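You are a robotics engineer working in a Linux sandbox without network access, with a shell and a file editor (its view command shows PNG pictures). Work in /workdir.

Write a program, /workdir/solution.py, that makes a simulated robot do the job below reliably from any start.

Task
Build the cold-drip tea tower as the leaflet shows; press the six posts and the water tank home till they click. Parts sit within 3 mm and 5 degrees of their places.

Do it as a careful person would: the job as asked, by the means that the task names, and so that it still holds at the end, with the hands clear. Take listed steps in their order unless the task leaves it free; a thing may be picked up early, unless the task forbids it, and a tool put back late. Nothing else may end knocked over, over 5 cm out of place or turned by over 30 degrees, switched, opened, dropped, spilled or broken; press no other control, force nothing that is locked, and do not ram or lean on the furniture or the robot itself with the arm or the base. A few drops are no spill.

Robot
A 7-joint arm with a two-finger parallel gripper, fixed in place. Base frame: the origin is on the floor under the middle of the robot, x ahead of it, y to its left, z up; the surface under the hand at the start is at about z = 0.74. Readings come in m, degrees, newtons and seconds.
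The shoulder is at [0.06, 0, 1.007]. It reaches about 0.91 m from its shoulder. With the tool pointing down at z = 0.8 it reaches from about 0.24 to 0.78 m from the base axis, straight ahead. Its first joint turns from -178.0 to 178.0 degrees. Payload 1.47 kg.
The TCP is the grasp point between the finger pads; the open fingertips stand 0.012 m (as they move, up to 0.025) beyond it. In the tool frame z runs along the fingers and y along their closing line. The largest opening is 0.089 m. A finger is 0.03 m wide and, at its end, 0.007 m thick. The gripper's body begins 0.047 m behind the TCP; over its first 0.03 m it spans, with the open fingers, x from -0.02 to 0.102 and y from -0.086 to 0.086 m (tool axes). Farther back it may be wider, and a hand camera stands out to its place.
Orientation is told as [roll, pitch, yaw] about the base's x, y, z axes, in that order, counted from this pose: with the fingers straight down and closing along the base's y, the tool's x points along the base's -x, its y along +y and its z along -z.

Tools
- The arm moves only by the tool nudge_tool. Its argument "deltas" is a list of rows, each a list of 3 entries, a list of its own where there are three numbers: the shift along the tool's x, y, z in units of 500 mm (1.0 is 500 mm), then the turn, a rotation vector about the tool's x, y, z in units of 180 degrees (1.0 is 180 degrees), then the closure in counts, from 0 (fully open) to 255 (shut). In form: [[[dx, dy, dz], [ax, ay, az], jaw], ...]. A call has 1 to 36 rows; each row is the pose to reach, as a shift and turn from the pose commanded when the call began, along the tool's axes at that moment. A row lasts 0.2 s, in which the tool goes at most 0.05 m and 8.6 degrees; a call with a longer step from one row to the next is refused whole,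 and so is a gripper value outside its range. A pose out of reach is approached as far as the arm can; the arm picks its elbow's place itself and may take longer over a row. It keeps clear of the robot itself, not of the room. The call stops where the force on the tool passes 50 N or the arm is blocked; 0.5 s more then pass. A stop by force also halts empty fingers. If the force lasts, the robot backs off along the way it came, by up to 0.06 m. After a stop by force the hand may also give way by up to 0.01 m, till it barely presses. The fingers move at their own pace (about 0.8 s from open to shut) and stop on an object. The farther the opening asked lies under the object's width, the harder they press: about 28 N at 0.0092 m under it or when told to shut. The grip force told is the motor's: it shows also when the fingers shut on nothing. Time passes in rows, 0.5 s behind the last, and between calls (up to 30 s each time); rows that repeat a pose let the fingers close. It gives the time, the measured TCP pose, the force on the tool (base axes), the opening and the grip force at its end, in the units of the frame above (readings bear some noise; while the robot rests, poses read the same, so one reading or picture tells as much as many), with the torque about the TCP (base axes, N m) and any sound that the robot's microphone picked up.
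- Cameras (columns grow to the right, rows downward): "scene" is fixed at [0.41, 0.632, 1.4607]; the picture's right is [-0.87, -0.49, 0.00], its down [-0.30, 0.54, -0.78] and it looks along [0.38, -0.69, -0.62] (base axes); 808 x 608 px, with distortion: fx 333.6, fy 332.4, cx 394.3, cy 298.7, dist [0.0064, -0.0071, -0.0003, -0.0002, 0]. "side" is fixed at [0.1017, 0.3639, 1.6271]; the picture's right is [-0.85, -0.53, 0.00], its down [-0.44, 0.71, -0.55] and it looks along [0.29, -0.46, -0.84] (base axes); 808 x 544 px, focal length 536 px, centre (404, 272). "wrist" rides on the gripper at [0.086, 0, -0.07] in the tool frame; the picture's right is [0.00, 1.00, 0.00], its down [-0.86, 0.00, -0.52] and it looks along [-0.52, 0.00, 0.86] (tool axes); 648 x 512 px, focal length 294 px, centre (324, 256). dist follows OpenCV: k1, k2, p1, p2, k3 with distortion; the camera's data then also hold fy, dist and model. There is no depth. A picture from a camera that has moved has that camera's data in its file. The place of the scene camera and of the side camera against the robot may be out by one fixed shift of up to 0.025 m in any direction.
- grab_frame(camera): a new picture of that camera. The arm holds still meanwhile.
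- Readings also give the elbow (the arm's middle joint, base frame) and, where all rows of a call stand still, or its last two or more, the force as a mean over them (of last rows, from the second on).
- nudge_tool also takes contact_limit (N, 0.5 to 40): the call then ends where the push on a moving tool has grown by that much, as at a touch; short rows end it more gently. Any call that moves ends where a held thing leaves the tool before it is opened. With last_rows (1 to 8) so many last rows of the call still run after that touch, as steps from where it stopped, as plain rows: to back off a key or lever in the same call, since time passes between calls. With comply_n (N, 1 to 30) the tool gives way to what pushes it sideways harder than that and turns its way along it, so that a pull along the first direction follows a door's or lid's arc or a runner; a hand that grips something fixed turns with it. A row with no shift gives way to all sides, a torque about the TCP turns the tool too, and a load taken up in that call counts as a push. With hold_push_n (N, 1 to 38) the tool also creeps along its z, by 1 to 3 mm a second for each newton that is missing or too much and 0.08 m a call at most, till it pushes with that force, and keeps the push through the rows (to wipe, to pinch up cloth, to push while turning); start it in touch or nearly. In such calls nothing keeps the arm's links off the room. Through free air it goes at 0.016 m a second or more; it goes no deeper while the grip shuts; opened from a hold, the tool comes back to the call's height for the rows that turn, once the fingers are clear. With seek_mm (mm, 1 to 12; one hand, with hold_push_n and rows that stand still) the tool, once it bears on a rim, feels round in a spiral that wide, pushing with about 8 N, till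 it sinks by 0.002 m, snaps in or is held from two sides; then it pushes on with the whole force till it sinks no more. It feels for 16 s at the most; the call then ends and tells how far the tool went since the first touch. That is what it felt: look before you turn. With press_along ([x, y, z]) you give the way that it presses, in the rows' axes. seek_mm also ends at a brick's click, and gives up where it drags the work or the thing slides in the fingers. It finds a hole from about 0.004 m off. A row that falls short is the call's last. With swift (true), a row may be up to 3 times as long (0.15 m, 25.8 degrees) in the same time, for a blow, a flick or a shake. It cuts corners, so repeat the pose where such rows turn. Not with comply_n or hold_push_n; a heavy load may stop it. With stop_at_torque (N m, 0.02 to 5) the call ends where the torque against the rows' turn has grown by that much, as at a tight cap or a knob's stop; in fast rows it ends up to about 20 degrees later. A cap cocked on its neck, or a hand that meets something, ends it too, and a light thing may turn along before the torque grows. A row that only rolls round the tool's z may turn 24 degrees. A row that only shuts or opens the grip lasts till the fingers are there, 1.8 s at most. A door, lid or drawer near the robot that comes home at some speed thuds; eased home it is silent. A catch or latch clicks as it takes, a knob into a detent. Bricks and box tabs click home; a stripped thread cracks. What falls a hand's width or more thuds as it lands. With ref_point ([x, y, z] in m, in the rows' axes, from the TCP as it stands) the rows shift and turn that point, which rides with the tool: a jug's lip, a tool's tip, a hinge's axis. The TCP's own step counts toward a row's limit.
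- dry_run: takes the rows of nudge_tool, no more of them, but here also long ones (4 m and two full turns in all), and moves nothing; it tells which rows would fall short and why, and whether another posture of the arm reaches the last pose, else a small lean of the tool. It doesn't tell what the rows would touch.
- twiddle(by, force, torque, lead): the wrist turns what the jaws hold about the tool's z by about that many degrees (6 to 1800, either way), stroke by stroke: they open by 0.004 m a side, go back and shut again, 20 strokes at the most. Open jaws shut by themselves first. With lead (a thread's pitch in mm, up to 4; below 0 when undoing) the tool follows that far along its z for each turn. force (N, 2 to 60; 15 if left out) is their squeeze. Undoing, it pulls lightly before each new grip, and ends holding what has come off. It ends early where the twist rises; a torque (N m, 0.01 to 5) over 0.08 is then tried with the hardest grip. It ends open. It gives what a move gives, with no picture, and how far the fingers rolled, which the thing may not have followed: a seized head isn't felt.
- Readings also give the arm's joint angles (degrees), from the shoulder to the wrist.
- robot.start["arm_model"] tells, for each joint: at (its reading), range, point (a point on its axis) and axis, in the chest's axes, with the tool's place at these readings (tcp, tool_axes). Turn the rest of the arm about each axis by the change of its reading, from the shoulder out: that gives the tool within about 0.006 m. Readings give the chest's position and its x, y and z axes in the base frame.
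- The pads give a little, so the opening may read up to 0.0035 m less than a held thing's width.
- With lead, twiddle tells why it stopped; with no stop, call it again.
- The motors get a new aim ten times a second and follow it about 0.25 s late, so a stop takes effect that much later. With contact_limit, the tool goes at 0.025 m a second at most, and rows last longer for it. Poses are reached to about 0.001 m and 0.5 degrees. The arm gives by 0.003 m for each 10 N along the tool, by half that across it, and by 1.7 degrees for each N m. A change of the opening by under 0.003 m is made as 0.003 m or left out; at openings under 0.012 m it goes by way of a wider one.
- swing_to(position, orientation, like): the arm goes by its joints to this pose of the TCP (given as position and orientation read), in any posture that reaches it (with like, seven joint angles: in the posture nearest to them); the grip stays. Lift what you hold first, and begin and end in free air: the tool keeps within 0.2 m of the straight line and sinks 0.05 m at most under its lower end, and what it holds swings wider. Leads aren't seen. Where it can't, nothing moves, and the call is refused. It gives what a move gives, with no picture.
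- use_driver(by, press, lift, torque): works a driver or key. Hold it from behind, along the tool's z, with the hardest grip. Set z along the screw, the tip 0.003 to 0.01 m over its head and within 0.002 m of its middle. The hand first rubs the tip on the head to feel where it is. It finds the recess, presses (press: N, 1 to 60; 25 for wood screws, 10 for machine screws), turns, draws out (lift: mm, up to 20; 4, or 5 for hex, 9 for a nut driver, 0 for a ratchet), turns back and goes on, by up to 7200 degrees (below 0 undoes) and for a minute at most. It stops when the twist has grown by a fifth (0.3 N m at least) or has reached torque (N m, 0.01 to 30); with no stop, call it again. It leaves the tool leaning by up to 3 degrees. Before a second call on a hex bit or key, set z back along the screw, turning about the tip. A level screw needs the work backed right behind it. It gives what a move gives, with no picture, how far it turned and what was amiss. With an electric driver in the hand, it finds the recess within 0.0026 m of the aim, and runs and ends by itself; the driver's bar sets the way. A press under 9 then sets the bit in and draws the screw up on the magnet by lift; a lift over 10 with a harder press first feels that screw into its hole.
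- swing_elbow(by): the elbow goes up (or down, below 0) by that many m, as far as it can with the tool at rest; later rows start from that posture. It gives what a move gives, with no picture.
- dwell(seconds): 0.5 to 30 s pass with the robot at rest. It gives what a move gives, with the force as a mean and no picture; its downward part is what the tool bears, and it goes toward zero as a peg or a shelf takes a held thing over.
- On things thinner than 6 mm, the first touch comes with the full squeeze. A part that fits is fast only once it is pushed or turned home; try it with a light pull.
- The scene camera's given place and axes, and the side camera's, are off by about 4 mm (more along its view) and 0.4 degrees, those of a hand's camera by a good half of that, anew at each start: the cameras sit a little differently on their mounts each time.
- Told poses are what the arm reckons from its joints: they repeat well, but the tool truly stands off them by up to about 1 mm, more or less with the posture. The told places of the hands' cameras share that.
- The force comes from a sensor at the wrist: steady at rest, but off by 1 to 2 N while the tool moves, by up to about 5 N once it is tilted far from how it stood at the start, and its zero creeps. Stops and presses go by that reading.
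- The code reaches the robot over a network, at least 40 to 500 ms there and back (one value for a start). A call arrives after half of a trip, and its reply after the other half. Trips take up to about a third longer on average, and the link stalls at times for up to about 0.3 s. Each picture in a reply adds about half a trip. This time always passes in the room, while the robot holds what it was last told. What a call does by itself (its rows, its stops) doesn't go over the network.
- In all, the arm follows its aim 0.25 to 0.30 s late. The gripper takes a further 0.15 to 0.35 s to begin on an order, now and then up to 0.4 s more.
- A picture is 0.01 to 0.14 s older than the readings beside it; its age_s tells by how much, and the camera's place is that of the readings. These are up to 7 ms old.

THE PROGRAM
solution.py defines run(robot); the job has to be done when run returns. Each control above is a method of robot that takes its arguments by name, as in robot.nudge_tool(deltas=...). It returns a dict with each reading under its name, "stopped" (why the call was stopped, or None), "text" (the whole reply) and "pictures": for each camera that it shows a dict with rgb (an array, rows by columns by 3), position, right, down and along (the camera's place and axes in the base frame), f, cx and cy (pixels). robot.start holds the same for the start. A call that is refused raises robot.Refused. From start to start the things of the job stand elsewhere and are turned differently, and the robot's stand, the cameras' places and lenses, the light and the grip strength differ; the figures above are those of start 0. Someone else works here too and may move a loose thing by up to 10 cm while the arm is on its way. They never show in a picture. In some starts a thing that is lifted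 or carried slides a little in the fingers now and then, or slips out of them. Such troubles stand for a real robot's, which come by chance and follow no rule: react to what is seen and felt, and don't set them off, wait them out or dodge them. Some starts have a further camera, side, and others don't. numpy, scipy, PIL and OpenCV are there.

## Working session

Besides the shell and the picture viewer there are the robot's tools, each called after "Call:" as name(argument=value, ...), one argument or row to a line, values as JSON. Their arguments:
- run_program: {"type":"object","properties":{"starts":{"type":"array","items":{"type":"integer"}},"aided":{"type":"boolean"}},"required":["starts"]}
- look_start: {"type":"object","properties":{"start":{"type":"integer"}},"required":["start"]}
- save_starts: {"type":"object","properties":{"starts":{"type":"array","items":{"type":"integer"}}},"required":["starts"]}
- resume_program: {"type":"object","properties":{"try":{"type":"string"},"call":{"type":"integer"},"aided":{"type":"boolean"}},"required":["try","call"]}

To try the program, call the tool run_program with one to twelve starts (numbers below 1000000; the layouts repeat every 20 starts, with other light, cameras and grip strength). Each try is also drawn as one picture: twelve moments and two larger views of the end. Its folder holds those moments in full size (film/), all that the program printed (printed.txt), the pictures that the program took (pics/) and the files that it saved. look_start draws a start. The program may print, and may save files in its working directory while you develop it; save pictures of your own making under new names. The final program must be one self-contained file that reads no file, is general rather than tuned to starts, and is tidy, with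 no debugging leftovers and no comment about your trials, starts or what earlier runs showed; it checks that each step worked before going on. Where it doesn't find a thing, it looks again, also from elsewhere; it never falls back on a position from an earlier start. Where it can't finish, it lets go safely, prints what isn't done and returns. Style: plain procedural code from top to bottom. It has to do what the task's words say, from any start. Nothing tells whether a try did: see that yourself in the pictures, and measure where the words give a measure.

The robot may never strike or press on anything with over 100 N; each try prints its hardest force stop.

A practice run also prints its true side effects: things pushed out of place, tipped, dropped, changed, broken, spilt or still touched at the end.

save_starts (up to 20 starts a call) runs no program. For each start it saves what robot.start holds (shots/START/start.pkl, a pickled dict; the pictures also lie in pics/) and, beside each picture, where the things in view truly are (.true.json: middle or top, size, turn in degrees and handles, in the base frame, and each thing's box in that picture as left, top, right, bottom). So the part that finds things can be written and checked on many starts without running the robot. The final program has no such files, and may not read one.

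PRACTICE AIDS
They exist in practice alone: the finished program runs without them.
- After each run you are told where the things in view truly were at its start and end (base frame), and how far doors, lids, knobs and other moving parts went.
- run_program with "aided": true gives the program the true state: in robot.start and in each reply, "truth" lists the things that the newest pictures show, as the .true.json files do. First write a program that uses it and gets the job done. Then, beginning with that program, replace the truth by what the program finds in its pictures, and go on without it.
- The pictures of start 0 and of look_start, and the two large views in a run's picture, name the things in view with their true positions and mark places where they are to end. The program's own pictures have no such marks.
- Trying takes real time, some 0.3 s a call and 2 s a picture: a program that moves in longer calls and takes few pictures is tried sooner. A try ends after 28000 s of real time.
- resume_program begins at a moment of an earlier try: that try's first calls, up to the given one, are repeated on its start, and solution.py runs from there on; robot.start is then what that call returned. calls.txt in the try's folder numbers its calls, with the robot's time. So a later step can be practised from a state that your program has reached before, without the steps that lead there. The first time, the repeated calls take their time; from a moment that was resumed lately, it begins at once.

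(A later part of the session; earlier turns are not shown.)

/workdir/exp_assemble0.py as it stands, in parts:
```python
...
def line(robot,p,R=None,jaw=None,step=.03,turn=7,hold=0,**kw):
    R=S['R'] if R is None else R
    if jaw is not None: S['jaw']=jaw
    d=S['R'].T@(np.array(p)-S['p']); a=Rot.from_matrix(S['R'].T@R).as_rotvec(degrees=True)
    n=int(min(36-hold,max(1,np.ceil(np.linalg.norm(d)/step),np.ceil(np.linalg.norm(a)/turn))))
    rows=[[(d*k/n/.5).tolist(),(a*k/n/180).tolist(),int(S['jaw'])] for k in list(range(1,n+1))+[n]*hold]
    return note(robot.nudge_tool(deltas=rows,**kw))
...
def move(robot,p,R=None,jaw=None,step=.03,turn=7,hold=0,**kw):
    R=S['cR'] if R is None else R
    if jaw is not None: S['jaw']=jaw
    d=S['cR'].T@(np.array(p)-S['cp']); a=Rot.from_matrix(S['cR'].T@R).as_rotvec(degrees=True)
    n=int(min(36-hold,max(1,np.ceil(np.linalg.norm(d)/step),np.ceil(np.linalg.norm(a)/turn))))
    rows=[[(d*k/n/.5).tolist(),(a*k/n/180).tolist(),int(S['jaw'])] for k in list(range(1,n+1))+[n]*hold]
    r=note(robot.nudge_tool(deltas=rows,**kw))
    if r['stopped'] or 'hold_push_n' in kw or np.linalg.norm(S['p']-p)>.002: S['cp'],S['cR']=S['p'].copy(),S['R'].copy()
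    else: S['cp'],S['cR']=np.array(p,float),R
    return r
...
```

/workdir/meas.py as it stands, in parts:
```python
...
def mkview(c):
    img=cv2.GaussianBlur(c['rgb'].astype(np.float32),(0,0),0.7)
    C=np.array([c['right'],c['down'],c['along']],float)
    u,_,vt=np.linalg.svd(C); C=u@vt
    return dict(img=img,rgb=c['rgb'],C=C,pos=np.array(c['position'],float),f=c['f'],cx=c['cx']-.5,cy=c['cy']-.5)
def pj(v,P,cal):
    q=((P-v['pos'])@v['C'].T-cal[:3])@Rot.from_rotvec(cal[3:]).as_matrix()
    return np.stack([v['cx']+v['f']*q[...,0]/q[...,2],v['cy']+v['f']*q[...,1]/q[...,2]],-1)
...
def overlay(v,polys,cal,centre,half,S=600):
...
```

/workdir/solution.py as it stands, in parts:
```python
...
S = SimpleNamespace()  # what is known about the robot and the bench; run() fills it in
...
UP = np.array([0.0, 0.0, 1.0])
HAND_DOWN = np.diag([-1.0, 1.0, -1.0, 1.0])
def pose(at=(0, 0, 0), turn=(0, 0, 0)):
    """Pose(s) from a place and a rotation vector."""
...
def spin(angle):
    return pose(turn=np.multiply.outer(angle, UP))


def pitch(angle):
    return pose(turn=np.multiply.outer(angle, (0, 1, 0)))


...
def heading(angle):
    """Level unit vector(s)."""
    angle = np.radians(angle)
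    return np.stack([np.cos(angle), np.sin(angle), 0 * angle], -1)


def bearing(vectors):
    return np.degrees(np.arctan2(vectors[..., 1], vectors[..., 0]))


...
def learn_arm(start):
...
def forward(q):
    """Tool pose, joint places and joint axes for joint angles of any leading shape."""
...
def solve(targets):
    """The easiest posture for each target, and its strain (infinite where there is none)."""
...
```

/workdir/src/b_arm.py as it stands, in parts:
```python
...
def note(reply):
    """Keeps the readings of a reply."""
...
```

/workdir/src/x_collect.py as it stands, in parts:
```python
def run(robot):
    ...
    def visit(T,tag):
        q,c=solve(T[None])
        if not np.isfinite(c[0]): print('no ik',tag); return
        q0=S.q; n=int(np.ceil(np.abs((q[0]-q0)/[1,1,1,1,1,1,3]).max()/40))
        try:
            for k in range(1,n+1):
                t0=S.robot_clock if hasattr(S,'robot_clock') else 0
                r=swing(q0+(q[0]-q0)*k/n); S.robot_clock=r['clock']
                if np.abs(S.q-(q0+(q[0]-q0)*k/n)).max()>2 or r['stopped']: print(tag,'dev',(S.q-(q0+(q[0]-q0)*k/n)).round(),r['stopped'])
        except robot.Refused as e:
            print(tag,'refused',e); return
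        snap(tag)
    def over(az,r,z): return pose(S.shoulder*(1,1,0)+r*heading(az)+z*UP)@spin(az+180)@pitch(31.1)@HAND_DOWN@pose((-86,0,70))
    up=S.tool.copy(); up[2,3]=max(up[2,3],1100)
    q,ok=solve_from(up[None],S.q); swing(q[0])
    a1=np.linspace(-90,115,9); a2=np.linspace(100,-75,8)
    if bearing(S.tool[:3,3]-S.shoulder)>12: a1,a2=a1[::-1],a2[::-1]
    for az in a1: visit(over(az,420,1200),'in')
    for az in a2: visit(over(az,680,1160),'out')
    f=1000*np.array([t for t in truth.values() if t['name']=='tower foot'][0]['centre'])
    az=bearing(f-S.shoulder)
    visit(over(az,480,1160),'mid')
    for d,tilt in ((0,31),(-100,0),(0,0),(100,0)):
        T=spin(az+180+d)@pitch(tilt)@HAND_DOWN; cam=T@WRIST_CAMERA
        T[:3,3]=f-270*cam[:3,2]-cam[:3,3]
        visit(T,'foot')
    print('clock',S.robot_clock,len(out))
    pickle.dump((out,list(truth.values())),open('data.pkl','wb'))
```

```bash
cd /workdir; cat > a.py <<'E'
import pickle,numpy as np,cv2
exec(open('/workdir/solution.py').read())
s=pickle.load(open('/workdir/shots/0/start.pkl','rb')); learn_arm(s)
out,truth=pickle.load(open('runs/009_start29/data.pkl','rb'))
for tag,c,T,w in out: print(tag,bearing(1000*np.array(c['position'])-S.shoulder).round(),end='; ')
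over=lambda az,r,z: pose(S.shoulder*(1,1,0)+r*heading(az)+z*UP)@spin(az+180)@pitch(31.1)@HAND_DOWN@pose((-86,0,70))
print()
for r in (420,480,540):
    q,c=solve(over(0,r,1200)[None]); print(r,q.round(),forward(q)[1][0,3].round())
ims=[c['rgb'][...,::-1] for _,c,_,_ in out]
cv2.imwrite('v/m.png',np.vstack([np.hstack([ims[i] for i in r]) for r in((0,5,6),(7,8,9),(13,14,16))]))
print(truth[0])
E
python a.py; grep -n refus runs/009_start29/calls.txt | head -3 | cut -c1-300
```

```text
in -13.0; in 13.0; in 38.0; in 64.0; in 89.0; out 100.0; out 75.0; out 50.0; out 25.0; out -0.0; out -25.0; out -50.0; out -75.0; mid -16.0; foot -16.0; foot -32.0; foot -16.0; foot -0.0; 
420 [[ -0. -43.  -0. 144.   0.  48.  -0.]] [-101.    0. 1257.]
480 [[ -0. -30.  -0. 136.   0.  43.  -0.]] [ -41.    0. 1287.]
540 [[ -0. -18.  -0. 126.   0.  41.  -0.]] [  20.    0. 1302.]
{'name': 'tower foot', 'centre': [0.554, -0.142, 0.751], 'size': [0.172, 0.172, 0.022], 'yaw': -24.0, 'tilt': 0, 'foot_top_z': [0.74, 0.762]}
```

View /workdir/v/m.png

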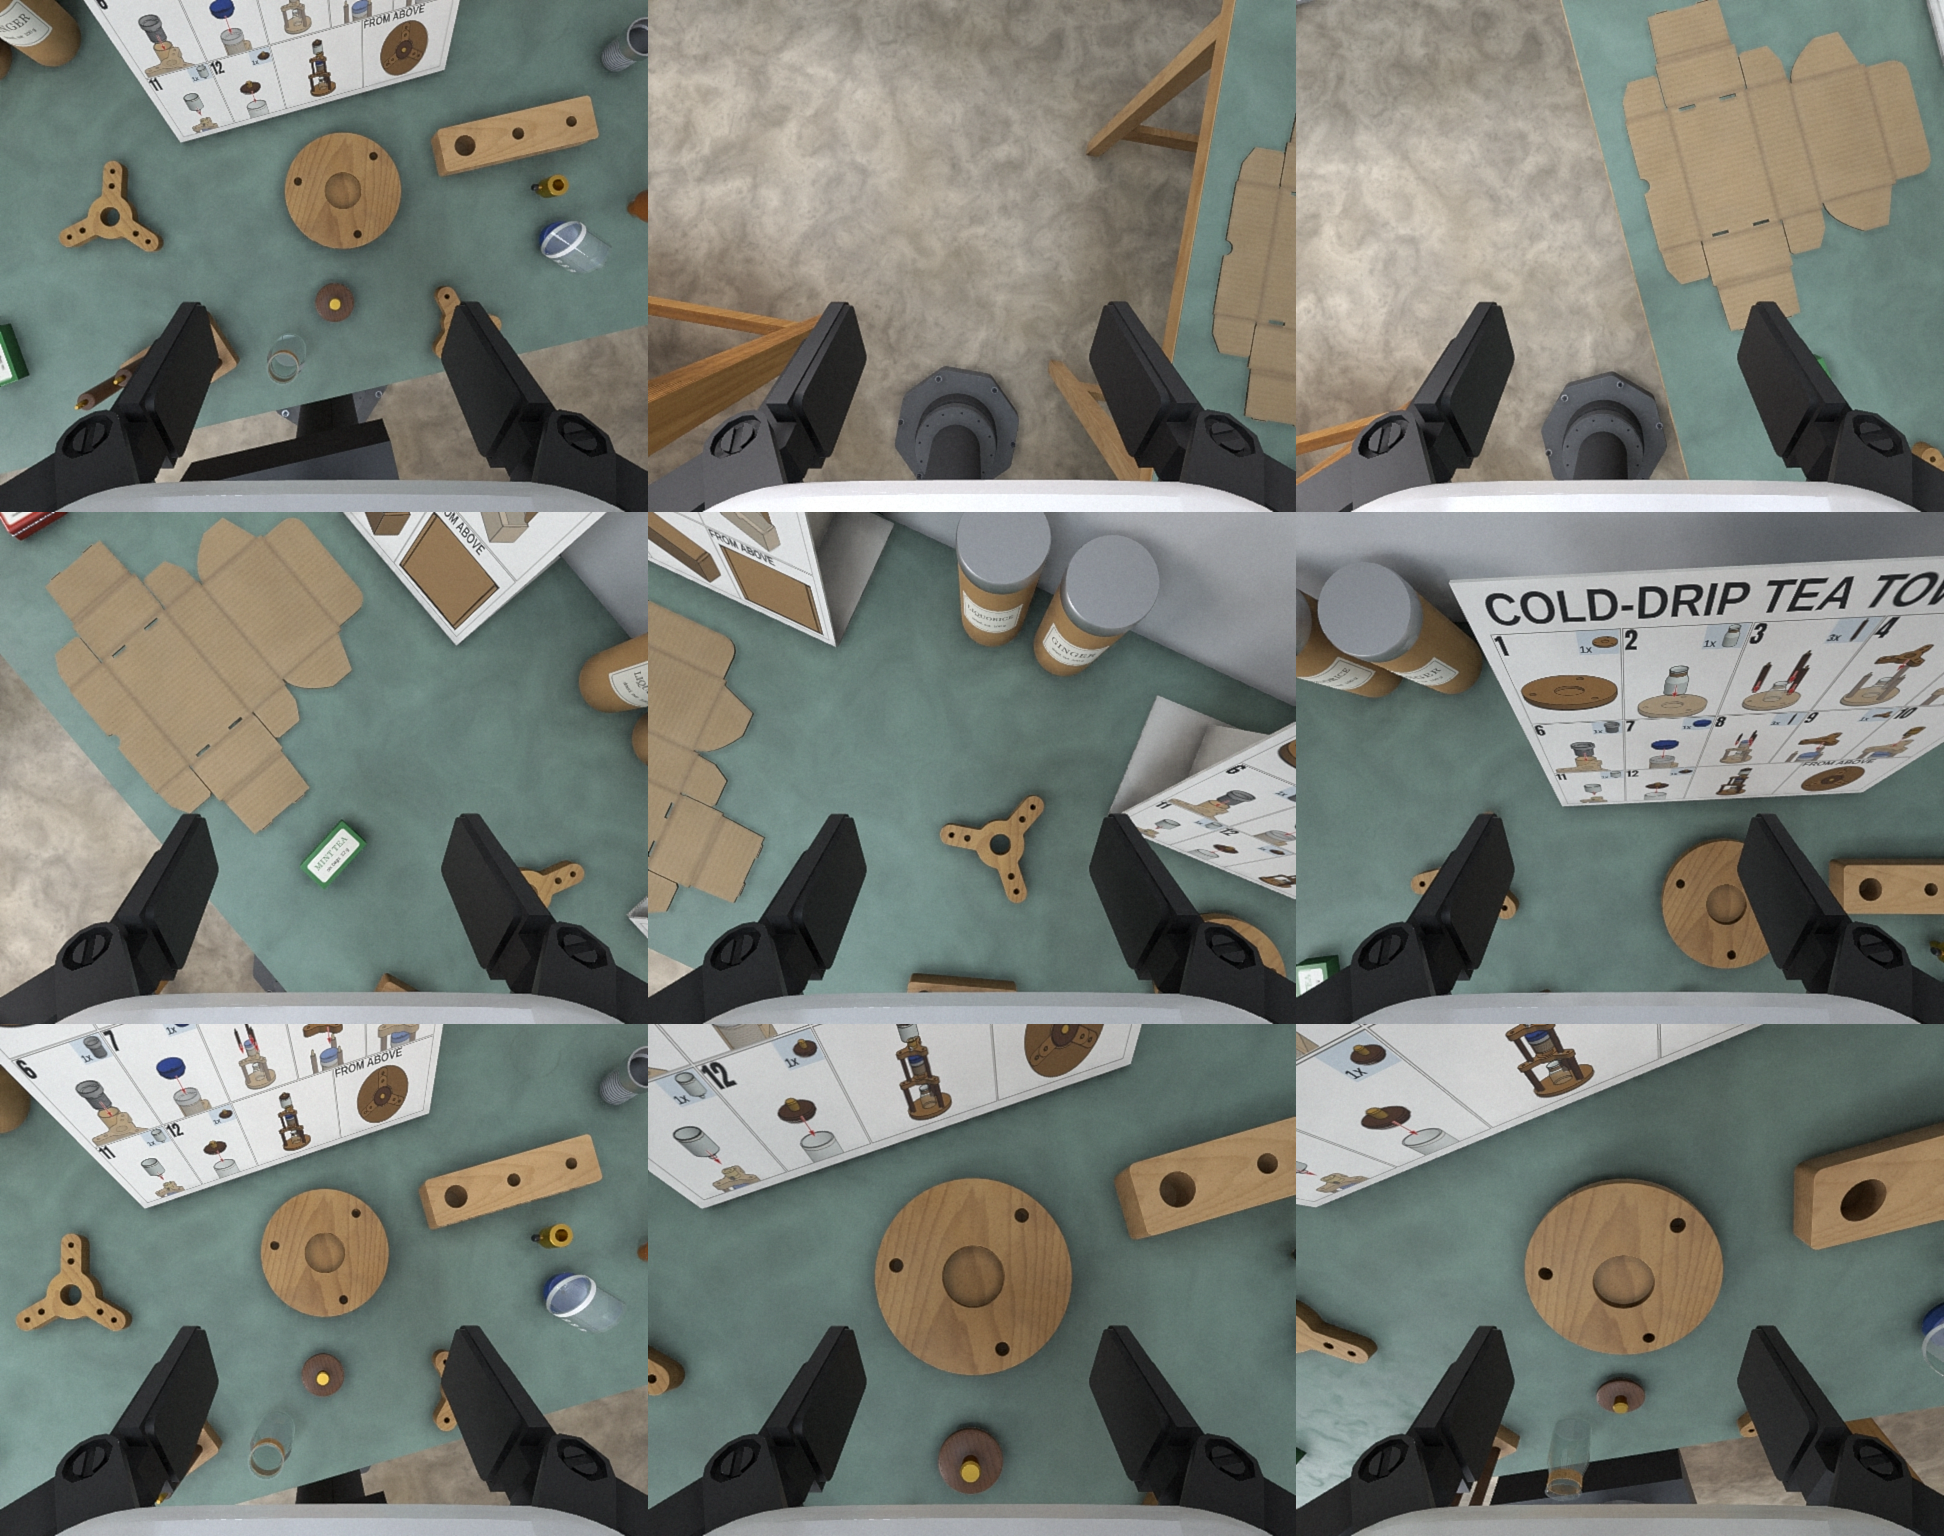

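```bash
cd /workdir; python - <<'E'
s=open('src/x_collect.py').read()
s=s.replace("def over(az,r,z): return pose(S.shoulder*(1,1,0)+r*heading(az)+z*UP)@spin(az+180)@pitch(31.1)","def over(az,r,z,t=31.1): return pose(S.shoulder*(1,1,0)+r*heading(az)+z*UP)@spin(az+180)@pitch(t)")
s=s.replace("a1=np.linspace(-90,115,9); a2=np.linspace(100,-75,8)","a1=np.linspace(-85,105,9); a2=np.linspace(95,-75,8); note(robot.nudge_tool(deltas=[[[0,0,0],[0,0,0],215]]))")
s=s.replace("over(az,420,1200)","over(az,480,1190,15)").replace("over(az,680,1160)","over(az,670,1160)")
s=s.replace("if np.abs(S.q-(q0+(q[0]-q0)*k/n)).max()>2 or r['stopped']","if r['stopped']")
s=s.replace("    visit(over(az,480,1160),'mid')\n","")
s=s.replace("print(tag,'refused',e)","print(tag,'refused',q[0].round())")
open('src/x_collect.py','w').write(s)
E
cat src/a_head.py src/b_arm.py src/x_collect.py > solution.py
```

```text
(no output)
```

Call:
run_program(
  starts=[30,31,32,33,34,35,36,37,38,39],
  aided=true,
)

```text
start 30: the program ran to its end; ended at 50 s after 45 calls; force stops 0; side effects: none; picture: runs/010_start30/film.png
truly, at the start (base frame, m): tower foot middle [0.403, 0.441, 0.751], turned 68.0 degrees; small carafe middle [0.174, 0.38, 0.779], turned -25.0 degrees; large oak shelf middle [0.247, 0.638, 0.747], turned -58.0 degrees; amber brewing glass middle [0.74, 0.342, 0.765], turned -55.0 degrees; steel infuser middle [0.577, 0.014, 0.763], turned -53.0 degrees; drip dish middle [0.378, 0.155, 0.748], turned -67.0 degrees; small oak shelf middle [0.517, 0.189, 0.747], turned -40.0 degrees; drip nozzle middle [0.823, 0.363, 0.753], turned 109.0 degrees; tank lid middle [0.246, 0.28, 0.753], turned -174.0 degrees; thick post middle [0.098, 0.558, 0.808],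 turned -51.0 degrees; thick post middle [0.13, 0.517, 0.808], turned -51.0 degrees; thick post middle [0.163, 0.477, 0.808], turned -51.0 degrees; thin post middle [0.054, 0.523, 0.8], turned -51.0 degrees; thin post middle [0.087, 0.483, 0.8], turned -51.0 degrees; thin post middle [0.119, 0.442, 0.8], turned -51.0 degrees; water tank middle [0.524, 0.194, 0.784], turned -4.0 degrees
truly, at the end (base frame, m): tower foot middle [0.403, 0.441, 0.751], turned 68.0 degrees; small carafe middle [0.174, 0.38, 0.779], turned -25.0 degrees; large oak shelf middle [0.247, 0.638, 0.747], turned -58.0 degrees; amber brewing glass middle [0.74, 0.342, 0.765], turned -55.0 degrees; steel infuser middle [0.577, 0.014, 0.763], turned -53.0 degrees; drip dish middle [0.378, 0.155, 0.748], turned -67.0 degrees; small oak shelf middle [0.517, 0.189, 0.747], turned -40.0 degrees; drip nozzle middle [0.823, 0.363, 0.753], turned 109.0 degrees; tank lid middle [0.246, 0.28, 0.753], turned -174.0 degrees; thick post middle [0.098, 0.558, 0.808], turned -51.0 degrees; thick post middle [0.13, 0.517, 0.808], turned -51.0 degrees; thick post middle [0.163, 0.477, 0.808], turned -51.0 degrees; thin post middle [0.054, 0.523, 0.8], turned -51.0 degrees; thin post middle [0.087, 0.483, 0.8], turned -51.0 degrees; thin post middle [0.119, 0.442, 0.8], turned -51.0 degrees; water tank middle [0.524, 0.194, 0.784], turned -4.0 degrees
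clock 50.1 21

start 31: the program ran to its end; ended at 53 s after 48 calls; force stops 0; side effects: none; picture: runs/010_start31/film.png
truly, at the start (base frame, m): tower foot middle [0.522, 0.003, 0.751], turned -173.0 degrees; small carafe middle [0.248, -0.132, 0.779], turned 39.0 degrees; large oak shelf middle [0.535, 0.283, 0.747], turned 124.0 degrees; amber brewing glass middle [0.296, -0.004, 0.775], turned 53.0 degrees; steel infuser middle [0.408, -0.408, 0.763], turned 82.0 degrees; drip dish middle [0.262, -0.444, 0.748], turned -100.0 degrees; small oak shelf middle [0.406, -0.262, 0.747], turned 87.0 degrees; drip nozzle middle [0.349, -0.161, 0.761], turned -120.0 degrees; tank lid middle [0.364, 0.094, 0.753], turned 42.0 degrees; thick post middle [0.302, 0.296, 0.808], turned -72.0 degrees; thick post middle [0.318, 0.247, 0.808], turned -72.0 degrees; thick post middle [0.333, 0.197, 0.808], turned -72.0 degrees; thin post middle [0.249, 0.279, 0.8], turned -72.0 degrees; thin post middle [0.264, 0.23, 0.8], turned -72.0 degrees; thin post middle [0.28, 0.18, 0.8], turned -72.0 degrees; water tank middle [0.614, -0.341, 0.769], turned -172.0 degrees
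truly, at the end (base frame, m): tower foot middle [0.522, 0.003, 0.751], turned -173.0 degrees; small carafe middle [0.248, -0.132, 0.779], turned 39.0 degrees; large oak shelf middle [0.535, 0.283, 0.747], turned 124.0 degrees; amber brewing glass middle [0.296, -0.004, 0.775], turned 53.0 degrees; steel infuser middle [0.408, -0.408, 0.763], turned 82.0 degrees; drip dish middle [0.262, -0.444, 0.748], turned -100.0 degrees; small oak shelf middle [0.406, -0.262, 0.747], turned 87.0 degrees; drip nozzle middle [0.349, -0.161, 0.761], turned -120.0 degrees; tank lid middle [0.364, 0.094, 0.753], turned 42.0 degrees; thick post middle [0.302, 0.296, 0.808], turned -72.0 degrees; thick post middle [0.318, 0.247, 0.808], turned -72.0 degrees; thick post middle [0.333, 0.197, 0.808], turned -72.0 degrees; thin post middle [0.249, 0.279, 0.8], turned -72.0 degrees; thin post middle [0.264, 0.23, 0.8], turned -72.0 degrees; thin post middle [0.28, 0.18, 0.8], turned -72.0 degrees; water tank middle [0.614, -0.341, 0.769], turned -172.0 degrees
clock 52.6 21

start 32: the program ran to its end; ended at 53 s after 47 calls; force stops 0; side effects: none; picture: runs/010_start32/film.png
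truly, at the start (base frame, m): tower foot middle [0.523, -0.069, 0.751], turned -164.0 degrees; small carafe middle [0.348, -0.091, 0.779], turned 162.0 degrees; large oak shelf middle [0.524, 0.204, 0.747], turned 60.0 degrees; amber brewing glass middle [0.713, -0.53, 0.775], turned -176.0 degrees; steel infuser middle [0.715, -0.402, 0.763], turned 156.0 degrees; drip dish middle [0.312, -0.441, 0.748], turned -126.0 degrees; small oak shelf middle [0.469, -0.301, 0.747], turned 86.0 degrees; drip nozzle middle [0.481, -0.583, 0.761], turned -139.0 degrees; tank lid middle [0.345, -0.224, 0.753], turned 12.0 degrees; thick post middle [0.346, 0.22, 0.808], turned -80.0 degrees; thick post middle [0.355, 0.169, 0.808], turned -80.0 degrees; thick post middle [0.364, 0.118, 0.808], turned -80.0 degrees; thin post middle [0.291, 0.21, 0.8], turned -80.0 degrees; thin post middle [0.3, 0.159, 0.8], turned -80.0 degrees; thin post middle [0.309, 0.108, 0.8], turned -80.0 degrees; water tank middle [0.345, -0.311, 0.769], turned 94.0 degrees
truly, at the end (base frame, m): tower foot middle [0.523, -0.069, 0.751], turned -164.0 degrees; small carafe middle [0.348, -0.091, 0.779], turned 162.0 degrees; large oak shelf middle [0.524, 0.204, 0.747], turned 60.0 degrees; amber brewing glass middle [0.713, -0.53, 0.775], turned -176.0 degrees; steel infuser middle [0.715, -0.402, 0.763], turned 156.0 degrees; drip dish middle [0.312, -0.441, 0.748], turned -126.0 degrees; small oak shelf middle [0.469, -0.301, 0.747], turned 86.0 degrees; drip nozzle middle [0.481, -0.583, 0.761], turned -139.0 degrees; tank lid middle [0.345, -0.224, 0.753], turned 12.0 degrees; thick post middle [0.346, 0.22, 0.808], turned -80.0 degrees; thick post middle [0.355, 0.169, 0.808], turned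 -80.0 degrees; thick post middle [0.364, 0.118, 0.808], turned -80.0 degrees; thin post middle [0.291, 0.21, 0.8], turned -80.0 degrees; thin post middle [0.3, 0.159, 0.8], turned -80.0 degrees; thin post middle [0.309, 0.108, 0.8], turned -80.0 degrees; water tank middle [0.345, -0.311, 0.769], turned 94.0 degrees
clock 52.4 21

start 33: the program ran to its end; ended at 56 s after 51 calls; force stops 0; side effects: none; picture: runs/010_start33/film.png
truly, at the start (base frame, m): tower foot middle [0.473, 0.449, 0.751], turned 141.0 degrees; small carafe middle [0.223, 0.395, 0.779], turned 20.0 degrees; large oak shelf middle [0.254, 0.591, 0.747], turned 28.0 degrees; amber brewing glass middle [0.743, 0.332, 0.775], turned 119.0 degrees; steel infuser middle [0.766, 0.065, 0.763], turned 145.0 degrees; drip dish middle [0.679, 0.134, 0.748], turned -80.0 degrees; small oak shelf middle [0.464, 0.141, 0.747], turned 138.0 degrees; drip nozzle middle [0.823, 0.368, 0.761], turned 136.0 degrees; tank lid middle [0.315, 0.268, 0.753], turned 178.0 degrees; thick post middle [0.093, 0.534, 0.808], turned -36.0 degrees; thick post middle [0.135, 0.504, 0.808], turned -36.0 degrees; thick post middle [0.177, 0.473, 0.808], turned -36.0 degrees; thin post middle [0.06, 0.489, 0.8], turned -36.0 degrees; thin post middle [0.102, 0.459, 0.8], turned -36.0 degrees; thin post middle [0.144, 0.428, 0.8], turned -36.0 degrees; water tank middle [0.616, 0.23, 0.769], turned -149.0 degrees
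truly, at the end (base frame, m): tower foot middle [0.473, 0.449, 0.751], turned 141.0 degrees; small carafe middle [0.223, 0.395, 0.779], turned 20.0 degrees; large oak shelf middle [0.254, 0.591, 0.747], turned 28.0 degrees; amber brewing glass middle [0.743, 0.332, 0.775], turned 119.0 degrees; steel infuser middle [0.766, 0.065, 0.763], turned 145.0 degrees; drip dish middle [0.679, 0.134, 0.748], turned -80.0 degrees; small oak shelf middle [0.464, 0.141, 0.747], turned 138.0 degrees; drip nozzle middle [0.823, 0.368, 0.761], turned 136.0 degrees; tank lid middle [0.315, 0.268, 0.753], turned 178.0 degrees; thick post middle [0.093, 0.534, 0.808], turned -36.0 degrees; thick post middle [0.135, 0.504, 0.808], turned -36.0 degrees; thick post middle [0.177, 0.473, 0.808], turned -36.0 degrees; thin post middle [0.06, 0.489, 0.8], turned -36.0 degrees; thin post middle [0.102, 0.459, 0.8], turned -36.0 degrees; thin post middle [0.144, 0.428, 0.8], turned -36.0 degrees; water tank middle [0.616, 0.23, 0.769], turned -149.0 degrees
clock 56.1 21

start 34: the program ran to its end; ended at 56 s after 47 calls; force stops 0; side effects: none; picture: runs/010_start34/film.png
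truly, at the start (base frame, m): tower foot middle [0.484, 0.273, 0.751], turned -36.0 degrees; small carafe middle [0.308, 0.196, 0.779], turned 124.0 degrees; large oak shelf middle [0.386, 0.573, 0.747], turned -64.0 degrees; amber brewing glass middle [0.65, 0.106, 0.775], turned -21.0 degrees; steel infuser middle [0.73, 0.035, 0.763], turned -45.0 degrees; drip dish middle [0.566, -0.05, 0.748], turned -46.0 degrees; small oak shelf middle [0.74, -0.124, 0.747], turned -169.0 degrees; drip nozzle middle [0.658, 0.342, 0.761], turned 44.0 degrees; tank lid middle [0.469, 0.058, 0.753], turned 28.0 degrees; thick post middle [0.175, 0.414, 0.808], turned -25.0 degrees; thick post middle [0.222, 0.392, 0.808], turned -25.0 degrees; thick post middle [0.27, 0.37, 0.808], turned -25.0 degrees; thin post middle [0.152, 0.363, 0.8], turned -25.0 degrees; thin post middle [0.199, 0.341, 0.8], turned -25.0 degrees; thin post middle [0.246, 0.319, 0.8], turned -25.0 degrees; water tank middle [0.566, -0.048, 0.783], turned 150.0 degrees
truly, at the end (base frame, m): tower foot middle [0.484, 0.273, 0.751], turned -36.0 degrees; small carafe middle [0.308, 0.196, 0.779], turned 124.0 degrees; large oak shelf middle [0.386, 0.573, 0.747], turned -64.0 degrees; amber brewing glass middle [0.65, 0.106, 0.775], turned -21.0 degrees; steel infuser middle [0.73, 0.035, 0.763], turned -45.0 degrees; drip dish middle [0.566, -0.05, 0.748], turned -46.0 degrees; small oak shelf middle [0.74, -0.124, 0.747], turned -169.0 degrees; drip nozzle middle [0.658, 0.342, 0.761], turned 44.0 degrees; tank lid middle [0.469, 0.058, 0.753], turned 28.0 degrees; thick post middle [0.175, 0.414, 0.808], turned -25.0 degrees; thick post middle [0.222, 0.392, 0.808], turned -25.0 degrees; thick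 post middle [0.27, 0.37, 0.808], turned -25.0 degrees; thin post middle [0.152, 0.363, 0.8], turned -25.0 degrees; thin post middle [0.199, 0.341, 0.8], turned -25.0 degrees; thin post middle [0.246, 0.319, 0.8], turned -25.0 degrees; water tank middle [0.566, -0.048, 0.783], turned 150.0 degrees
clock 55.5 21

start 35: the program ran to its end; ended at 56 s after 46 calls; force stops 0; side effects: none; picture: runs/010_start35/film.png
truly, at the start (base frame, m): tower foot middle [0.226, 0.36, 0.751], turned 147.0 degrees; small carafe middle [-0.093, 0.618, 0.779], turned 107.0 degrees; large oak shelf middle [0.279, 0.62, 0.747], turned 146.0 degrees; amber brewing glass middle [0.601, 0.085, 0.775], turned -141.0 degrees; steel infuser middle [0.689, 0.401, 0.763], turned -87.0 degrees; drip dish middle [0.541, -0.008, 0.748], turned -40.0 degrees; small oak shelf middle [0.486, 0.223, 0.747], turned 34.0 degrees; drip nozzle middle [0.463, 0.087, 0.761], turned -44.0 degrees; tank lid middle [0.323, 0.212, 0.753], turned -165.0 degrees; thick post middle [0.047, 0.599, 0.808], turned -44.0 degrees; thick post middle [0.084, 0.563, 0.808], turned -44.0 degrees; thick post middle [0.121, 0.526, 0.808], turned -44.0 degrees; thin post middle [0.008, 0.559, 0.8], turned -44.0 degrees; thin post middle [0.045, 0.523, 0.8], turned -44.0 degrees; thin post middle [0.082, 0.486, 0.8], turned -44.0 degrees; water tank middle [0.407, 0.313, 0.769], turned 144.0 degrees
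truly, at the end (base frame, m): tower foot middle [0.226, 0.36, 0.751], turned 147.0 degrees; small carafe middle [-0.093, 0.618, 0.779], turned 107.0 degrees; large oak shelf middle [0.279, 0.62, 0.747], turned 146.0 degrees; amber brewing glass middle [0.601, 0.085, 0.775], turned -141.0 degrees; steel infuser middle [0.689, 0.401, 0.763], turned -87.0 degrees; drip dish middle [0.541, -0.008, 0.748], turned -40.0 degrees; small oak shelf middle [0.486, 0.223, 0.747], turned 34.0 degrees; drip nozzle middle [0.463, 0.087, 0.761], turned -44.0 degrees; tank lid middle [0.323, 0.212, 0.753], turned -165.0 degrees; thick post middle [0.047, 0.599, 0.808], turned -44.0 degrees; thick post middle [0.084, 0.563, 0.808], turned -44.0 degrees; thick post middle [0.121, 0.526, 0.808], turned -44.0 degrees; thin post middle [0.008, 0.559, 0.8], turned -44.0 degrees; thin post middle [0.045, 0.523, 0.8], turned -44.0 degrees; thin post middle [0.082, 0.486, 0.8], turned -44.0 degrees; water tank middle [0.407, 0.313, 0.769], turned 144.0 degrees
clock 56.0 21

start 36: the program ran to its end; ended at 51 s after 47 calls; force stops 0; side effects: none; picture: runs/010_start36/film.png
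truly, at the start (base frame, m): tower foot middle [0.526, -0.093, 0.751], turned -83.0 degrees; small carafe middle [0.294, -0.25, 0.779], turned 175.0 degrees; large oak shelf middle [0.535, 0.154, 0.747], turned -168.0 degrees; amber brewing glass middle [0.45, -0.446, 0.775], turned 175.0 degrees; steel infuser middle [0.748, -0.41, 0.763], turned -66.0 degrees; drip dish middle [0.32, -0.324, 0.748], turned 88.0 degrees; small oak shelf middle [0.443, -0.343, 0.747], turned 169.0 degrees; drip nozzle middle [0.467, -0.244, 0.761], turned -59.0 degrees; tank lid middle [0.359, -0.536, 0.753], turned -40.0 degrees; thick post middle [0.401, 0.279, 0.808], turned -101.0 degrees; thick post middle [0.391, 0.228, 0.808], turned -101.0 degrees; thick post middle [0.381, 0.177, 0.808], turned -101.0 degrees; thin post middle [0.346, 0.29, 0.8], turned -101.0 degrees; thin post middle [0.336, 0.239, 0.8], turned -101.0 degrees; thin post middle [0.326, 0.188, 0.8], turned -101.0 degrees; water tank middle [0.322, -0.378, 0.769], turned -170.0 degrees
truly, at the end (base frame, m): tower foot middle [0.526, -0.093, 0.751], turned -83.0 degrees; small carafe middle [0.294, -0.25, 0.779], turned 175.0 degrees; large oak shelf middle [0.535, 0.154, 0.747], turned -168.0 degrees; amber brewing glass middle [0.45, -0.446, 0.775], turned 175.0 degrees; steel infuser middle [0.748, -0.41, 0.763], turned -66.0 degrees; drip dish middle [0.32, -0.324, 0.748], turned 88.0 degrees; small oak shelf middle [0.443, -0.343, 0.747], turned 169.0 degrees; drip nozzle middle [0.467, -0.244, 0.761], turned -59.0 degrees; tank lid middle [0.359, -0.536, 0.753], turned -40.0 degrees; thick post middle [0.401, 0.279, 0.808], turned -101.0 degrees; thick post middle [0.391, 0.228, 0.808],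 turned -101.0 degrees; thick post middle [0.381, 0.177, 0.808], turned -101.0 degrees; thin post middle [0.346, 0.29, 0.8], turned -101.0 degrees; thin post middle [0.336, 0.239, 0.8], turned -101.0 degrees; thin post middle [0.326, 0.188, 0.8], turned -101.0 degrees; water tank middle [0.322, -0.378, 0.769], turned -170.0 degrees
clock 50.6 21

start 37: the program ran to its end; ended at 60 s after 47 calls; force stops 0; side effects: none; picture: runs/010_start37/film.png
truly, at the start (base frame, m): tower foot middle [0.461, 0.28, 0.751], turned 134.0 degrees; small carafe middle [0.29, 0.667, 0.779], turned -176.0 degrees; large oak shelf middle [0.437, 0.601, 0.747], turned 32.0 degrees; amber brewing glass middle [0.612, 0.545, 0.775], turned -158.0 degrees; steel infuser middle [0.746, 0.064, 0.763], turned -13.0 degrees; drip dish middle [0.65, 0.029, 0.748], turned -91.0 degrees; small oak shelf middle [0.647, 0.223, 0.747], turned -49.0 degrees; drip nozzle middle [0.537, 0.44, 0.761], turned 100.0 degrees; tank lid middle [0.542, 0.101, 0.753], turned 72.0 degrees; thick post middle [0.299, 0.521, 0.808], turned -44.0 degrees; thick post middle [0.337, 0.485, 0.808], turned -44.0 degrees; thick post middle [0.374, 0.449, 0.808], turned -44.0 degrees; thin post middle [0.26, 0.48, 0.8], turned -44.0 degrees; thin post middle [0.298, 0.445, 0.8], turned -44.0 degrees; thin post middle [0.336, 0.409, 0.8], turned -44.0 degrees; water tank middle [0.714, 0.152, 0.77], turned 39.0 degrees
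truly, at the end (base frame, m): tower foot middle [0.461, 0.28, 0.751], turned 134.0 degrees; small carafe middle [0.29, 0.667, 0.779], turned -176.0 degrees; large oak shelf middle [0.437, 0.601, 0.747], turned 32.0 degrees; amber brewing glass middle [0.612, 0.545, 0.775], turned -158.0 degrees; steel infuser middle [0.746, 0.064, 0.763], turned -13.0 degrees; drip dish middle [0.65, 0.029, 0.748], turned -91.0 degrees; small oak shelf middle [0.647, 0.223, 0.747], turned -49.0 degrees; drip nozzle middle [0.537, 0.44, 0.761], turned 100.0 degrees; tank lid middle [0.542, 0.101, 0.753], turned 72.0 degrees; thick post middle [0.299, 0.521, 0.808], turned -44.0 degrees; thick post middle [0.337, 0.485, 0.808], turned -44.0 degrees; thick post middle [0.374, 0.449, 0.808], turned -44.0 degrees; thin post middle [0.26, 0.48, 0.8], turned -44.0 degrees; thin post middle [0.298, 0.445, 0.8], turned -44.0 degrees; thin post middle [0.336, 0.409, 0.8], turned -44.0 degrees; water tank middle [0.714, 0.152, 0.77], turned 39.0 degrees
clock 59.9 21

start 38: the program ran to its end; ended at 51 s after 47 calls; force stops 0; side effects: none; picture: runs/010_start38/film.png
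truly, at the start (base frame, m): tower foot middle [0.414, 0.418, 0.751], turned 59.0 degrees; small carafe middle [0.238, 0.357, 0.779], turned -104.0 degrees; large oak shelf middle [0.243, 0.634, 0.747], turned 18.0 degrees; amber brewing glass middle [0.53, 0.516, 0.775], turned -28.0 degrees; steel infuser middle [0.687, 0.127, 0.763], turned -65.0 degrees; drip dish middle [0.424, 0.144, 0.748], turned -45.0 degrees; small oak shelf middle [0.536, 0.248, 0.747], turned 59.0 degrees; drip nozzle middle [0.675, 0.404, 0.761], turned 141.0 degrees; tank lid middle [0.349, 0.237, 0.753], turned 58.0 degrees; thick post middle [0.102, 0.551, 0.808], turned -41.0 degrees; thick post middle [0.141, 0.517, 0.808], turned -41.0 degrees; thick post middle [0.18, 0.482, 0.808], turned -41.0 degrees; thin post middle [0.065, 0.509, 0.8], turned -41.0 degrees; thin post middle [0.104, 0.475, 0.8], turned -41.0 degrees; thin post middle [0.143, 0.44, 0.8], turned -41.0 degrees; water tank middle [0.59, 0.06, 0.769], turned -152.0 degrees
truly, at the end (base frame, m): tower foot middle [0.414, 0.418, 0.751], turned 59.0 degrees; small carafe middle [0.238, 0.357, 0.779], turned -104.0 degrees; large oak shelf middle [0.243, 0.634, 0.747], turned 18.0 degrees; amber brewing glass middle [0.53, 0.516, 0.775], turned -28.0 degrees; steel infuser middle [0.687, 0.127, 0.763], turned -65.0 degrees; drip dish middle [0.424, 0.144, 0.748], turned -45.0 degrees; small oak shelf middle [0.536, 0.248, 0.747], turned 59.0 degrees; drip nozzle middle [0.675, 0.404, 0.761], turned 141.0 degrees; tank lid middle [0.349, 0.237, 0.753], turned 58.0 degrees; thick post middle [0.102, 0.551, 0.808], turned -41.0 degrees; thick post middle [0.141, 0.517, 0.808], turned -41.0 degrees; thick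 post middle [0.18, 0.482, 0.808], turned -41.0 degrees; thin post middle [0.065, 0.509, 0.8], turned -41.0 degrees; thin post middle [0.104, 0.475, 0.8], turned -41.0 degrees; thin post middle [0.143, 0.44, 0.8], turned -41.0 degrees; water tank middle [0.59, 0.06, 0.769], turned -152.0 degrees
clock 50.5 21

start 39: the program ran to its end; ended at 47 s after 46 calls; force stops 0; side effects: none; picture: runs/010_start39/film.png
truly, at the start (base frame, m): tower foot middle [0.465, 0.421, 0.751], turned -49.0 degrees; small carafe middle [0.285, 0.275, 0.779], turned -150.0 degrees; large oak shelf middle [0.355, 0.684, 0.747], turned 34.0 degrees; amber brewing glass middle [0.607, 0.338, 0.775], turned -66.0 degrees; steel infuser middle [0.632, -0.102, 0.763], turned -171.0 degrees; drip dish middle [0.544, 0.125, 0.748], turned 136.0 degrees; small oak shelf middle [0.402, 0.184, 0.747], turned -118.0 degrees; drip nozzle middle [0.545, 0.25, 0.761], turned -57.0 degrees; tank lid middle [0.48, 0.024, 0.753], turned -168.0 degrees; thick post middle [0.144, 0.496, 0.808], turned -59.0 degrees; thick post middle [0.171, 0.452, 0.808], turned -59.0 degrees; thick post middle [0.198, 0.408, 0.808], turned -59.0 degrees; thin post middle [0.096, 0.467, 0.8], turned -59.0 degrees; thin post middle [0.123, 0.423, 0.8], turned -59.0 degrees; thin post middle [0.15, 0.378, 0.8], turned -59.0 degrees; water tank middle [0.592, -0.005, 0.769], turned -136.0 degrees
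truly, at the end (base frame, m): tower foot middle [0.465, 0.421, 0.751], turned -49.0 degrees; small carafe middle [0.285, 0.275, 0.779], turned -150.0 degrees; large oak shelf middle [0.355, 0.684, 0.747], turned 34.0 degrees; amber brewing glass middle [0.607, 0.338, 0.775], turned -66.0 degrees; steel infuser middle [0.632, -0.102, 0.763], turned -171.0 degrees; drip dish middle [0.544, 0.125, 0.748], turned 136.0 degrees; small oak shelf middle [0.402, 0.184, 0.747], turned -118.0 degrees; drip nozzle middle [0.545, 0.25, 0.761], turned -57.0 degrees; tank lid middle [0.48, 0.024, 0.753], turned -168.0 degrees; thick post middle [0.144, 0.496, 0.808], turned -59.0 degrees; thick post middle [0.171, 0.452, 0.808], turned -59.0 degrees; thick post middle [0.198, 0.408, 0.808], turned -59.0 degrees; thin post middle [0.096, 0.467, 0.8], turned -59.0 degrees; thin post middle [0.123, 0.423, 0.8], turned -59.0 degrees; thin post middle [0.15, 0.378, 0.8], turned -59.0 degrees; water tank middle [0.592, -0.005, 0.769], turned -136.0 degrees
clock 47.0 21
```

```bash
cd /workdir; cat > a.py <<'E'
from meas import *
V=pickle.load(open('runs/004_start0/views.pkl','rb')); cal=pickle.load(open('cal4.pkl','rb'))
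print(type(cal),cal)
def rect(i,c,a,z,half=90,S=4):
    v=mkview(V[i][1]); g=np.arange(-half,half,1/S)/1000; X,Y=np.meshgrid(g,-g); a=np.radians(a)
    P=np.stack([c[0]+X*np.cos(a)-Y*np.sin(a),c[1]+X*np.sin(a)+Y*np.cos(a),z+0*X],-1)
    uv=pj(v,P,cal).astype('f4'); im=cv2.remap(v['rgb'][...,::-1].copy(),uv[...,0],uv[...,1],cv2.INTER_CUBIC)
    return im
out=[]
for idx,c,a,(hub,w,L,end) in((range(42,47),(.54574,.13535),np.degrees(np.arctan2(118.99-135.35,611.7-545.74)),(33,14,70,14)),(range(20,25),(.40518,-.30295),np.degrees(np.arctan2(-313.29+302.95,450.05-405.18)),(26,14,47,14))):
    ims=[rect(i,c,a,.7397+.015) for i in idx]
    im=np.median(ims,0).astype('u1')
    cv2.circle(im,(360*16,360*16),hub*64,(255,0,255),1,cv2.LINE_AA,4)
    cv2.circle(im,((360+4*L)*16,360*16),end*64,(255,0,255),1,cv2.LINE_AA,4)
    for s in(-1,1): cv2.line(im,(360,360+4*w*s),(360+4*L,360+4*w*s),(255,0,255),1)
    out.append(im)
cv2.imwrite('v/m.png',np.hstack(out))
E
python a.py
```

```text
<class 'numpy.ndarray'> [ 0.00109993 -0.00155573  0.00267393  0.0032159  -0.00292936  0.00968161]
```

View /workdir/v/m.png

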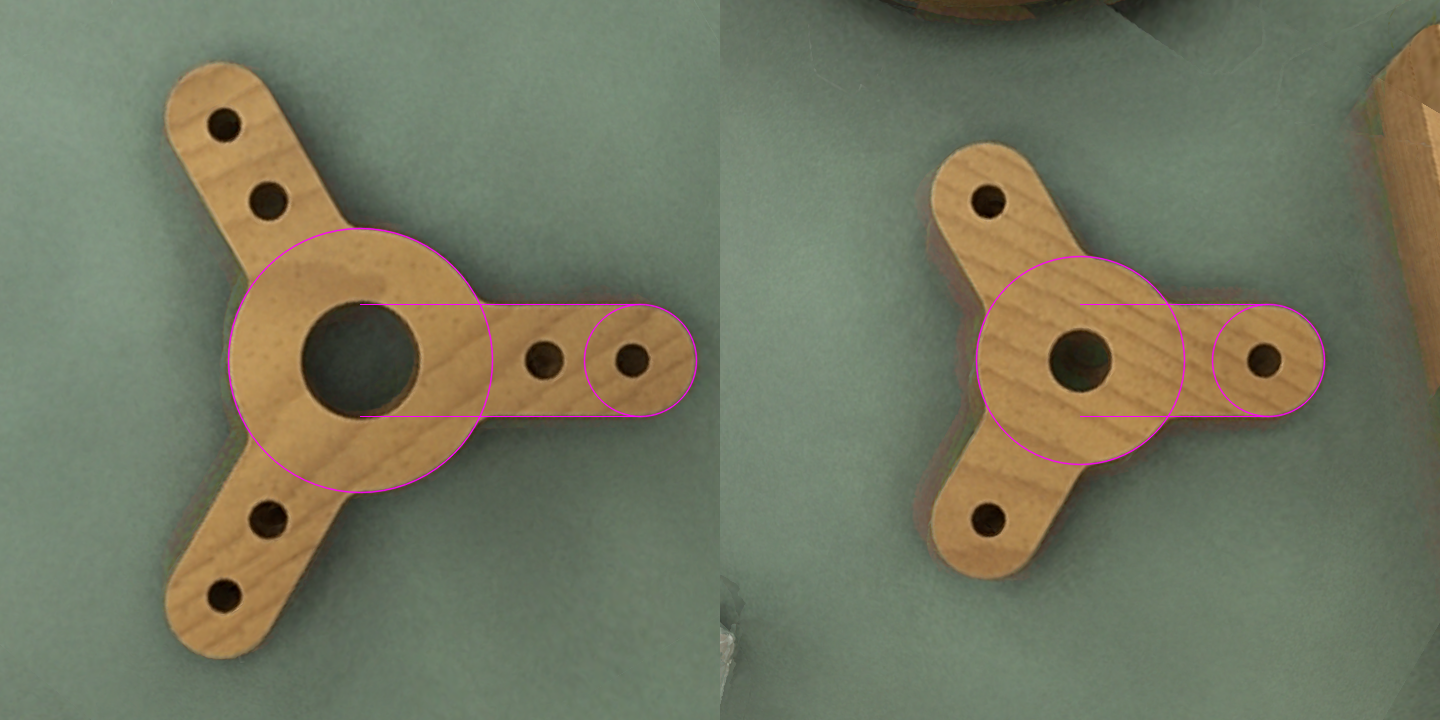

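```bash
cd /workdir; cat > a.py <<'E'
from meas import *
V=pickle.load(open('runs/004_start0/views.pkl','rb')); cal=pickle.load(open('cal4.pkl','rb'))
C={0:(.22838,-.5191,.761),5:(.267,-.371,.769),10:(.35434,-.4855,.763),15:(.44213,-.49846,.748),25:(.27143,-.22488,.753),34:(.59948,-.29873,.775),38:(.27078,-.05994,.779),47:(.33967,.14539,.80)}
ims=[]
for i,c in C.items():
    for k in (0,1,3):
        ims.append(overlay(mkview(V[i+k][1]),[],cal,c,.09 if i==47 else .05,S=320))
cv2.imwrite('v/m.png',np.vstack([np.hstack(ims[r*6:r*6+6]) for r in range(4)]))
V=pickle.load(open('runs/007_start0/views.pkl','rb')); print([(i,v[0]) for i,v in enumerate(V) if 'above' in v[0]])
ims=[cv2.resize(v[1]['rgb'][...,::-1],None,fx=.74,fy=.74,interpolation=cv2.INTER_AREA) for v in V if 'above' in v[0]]
ims=[ims[i] for i in (0,1,4,5,6,7,8,9,11,12,13,14)]
cv2.imwrite('v/m2.png',np.vstack([np.hstack(ims[r*4:r*4+4]) for r in range(3)]))
E
python a.py
```

```text
[(1, 'carafe above'), (5, 'thick above'), (9, 'thick above'), (13, 'thick above'), (17, 'large above'), (21, 'amber above'), (25, 'infuser above'), (29, 'dish above'), (33, 'thin above'), (37, 'thin above'), (41, 'thin above'), (45, 'small above'), (49, 'nozzle above'), (54, 'tank above'), (58, 'lid above')]
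```

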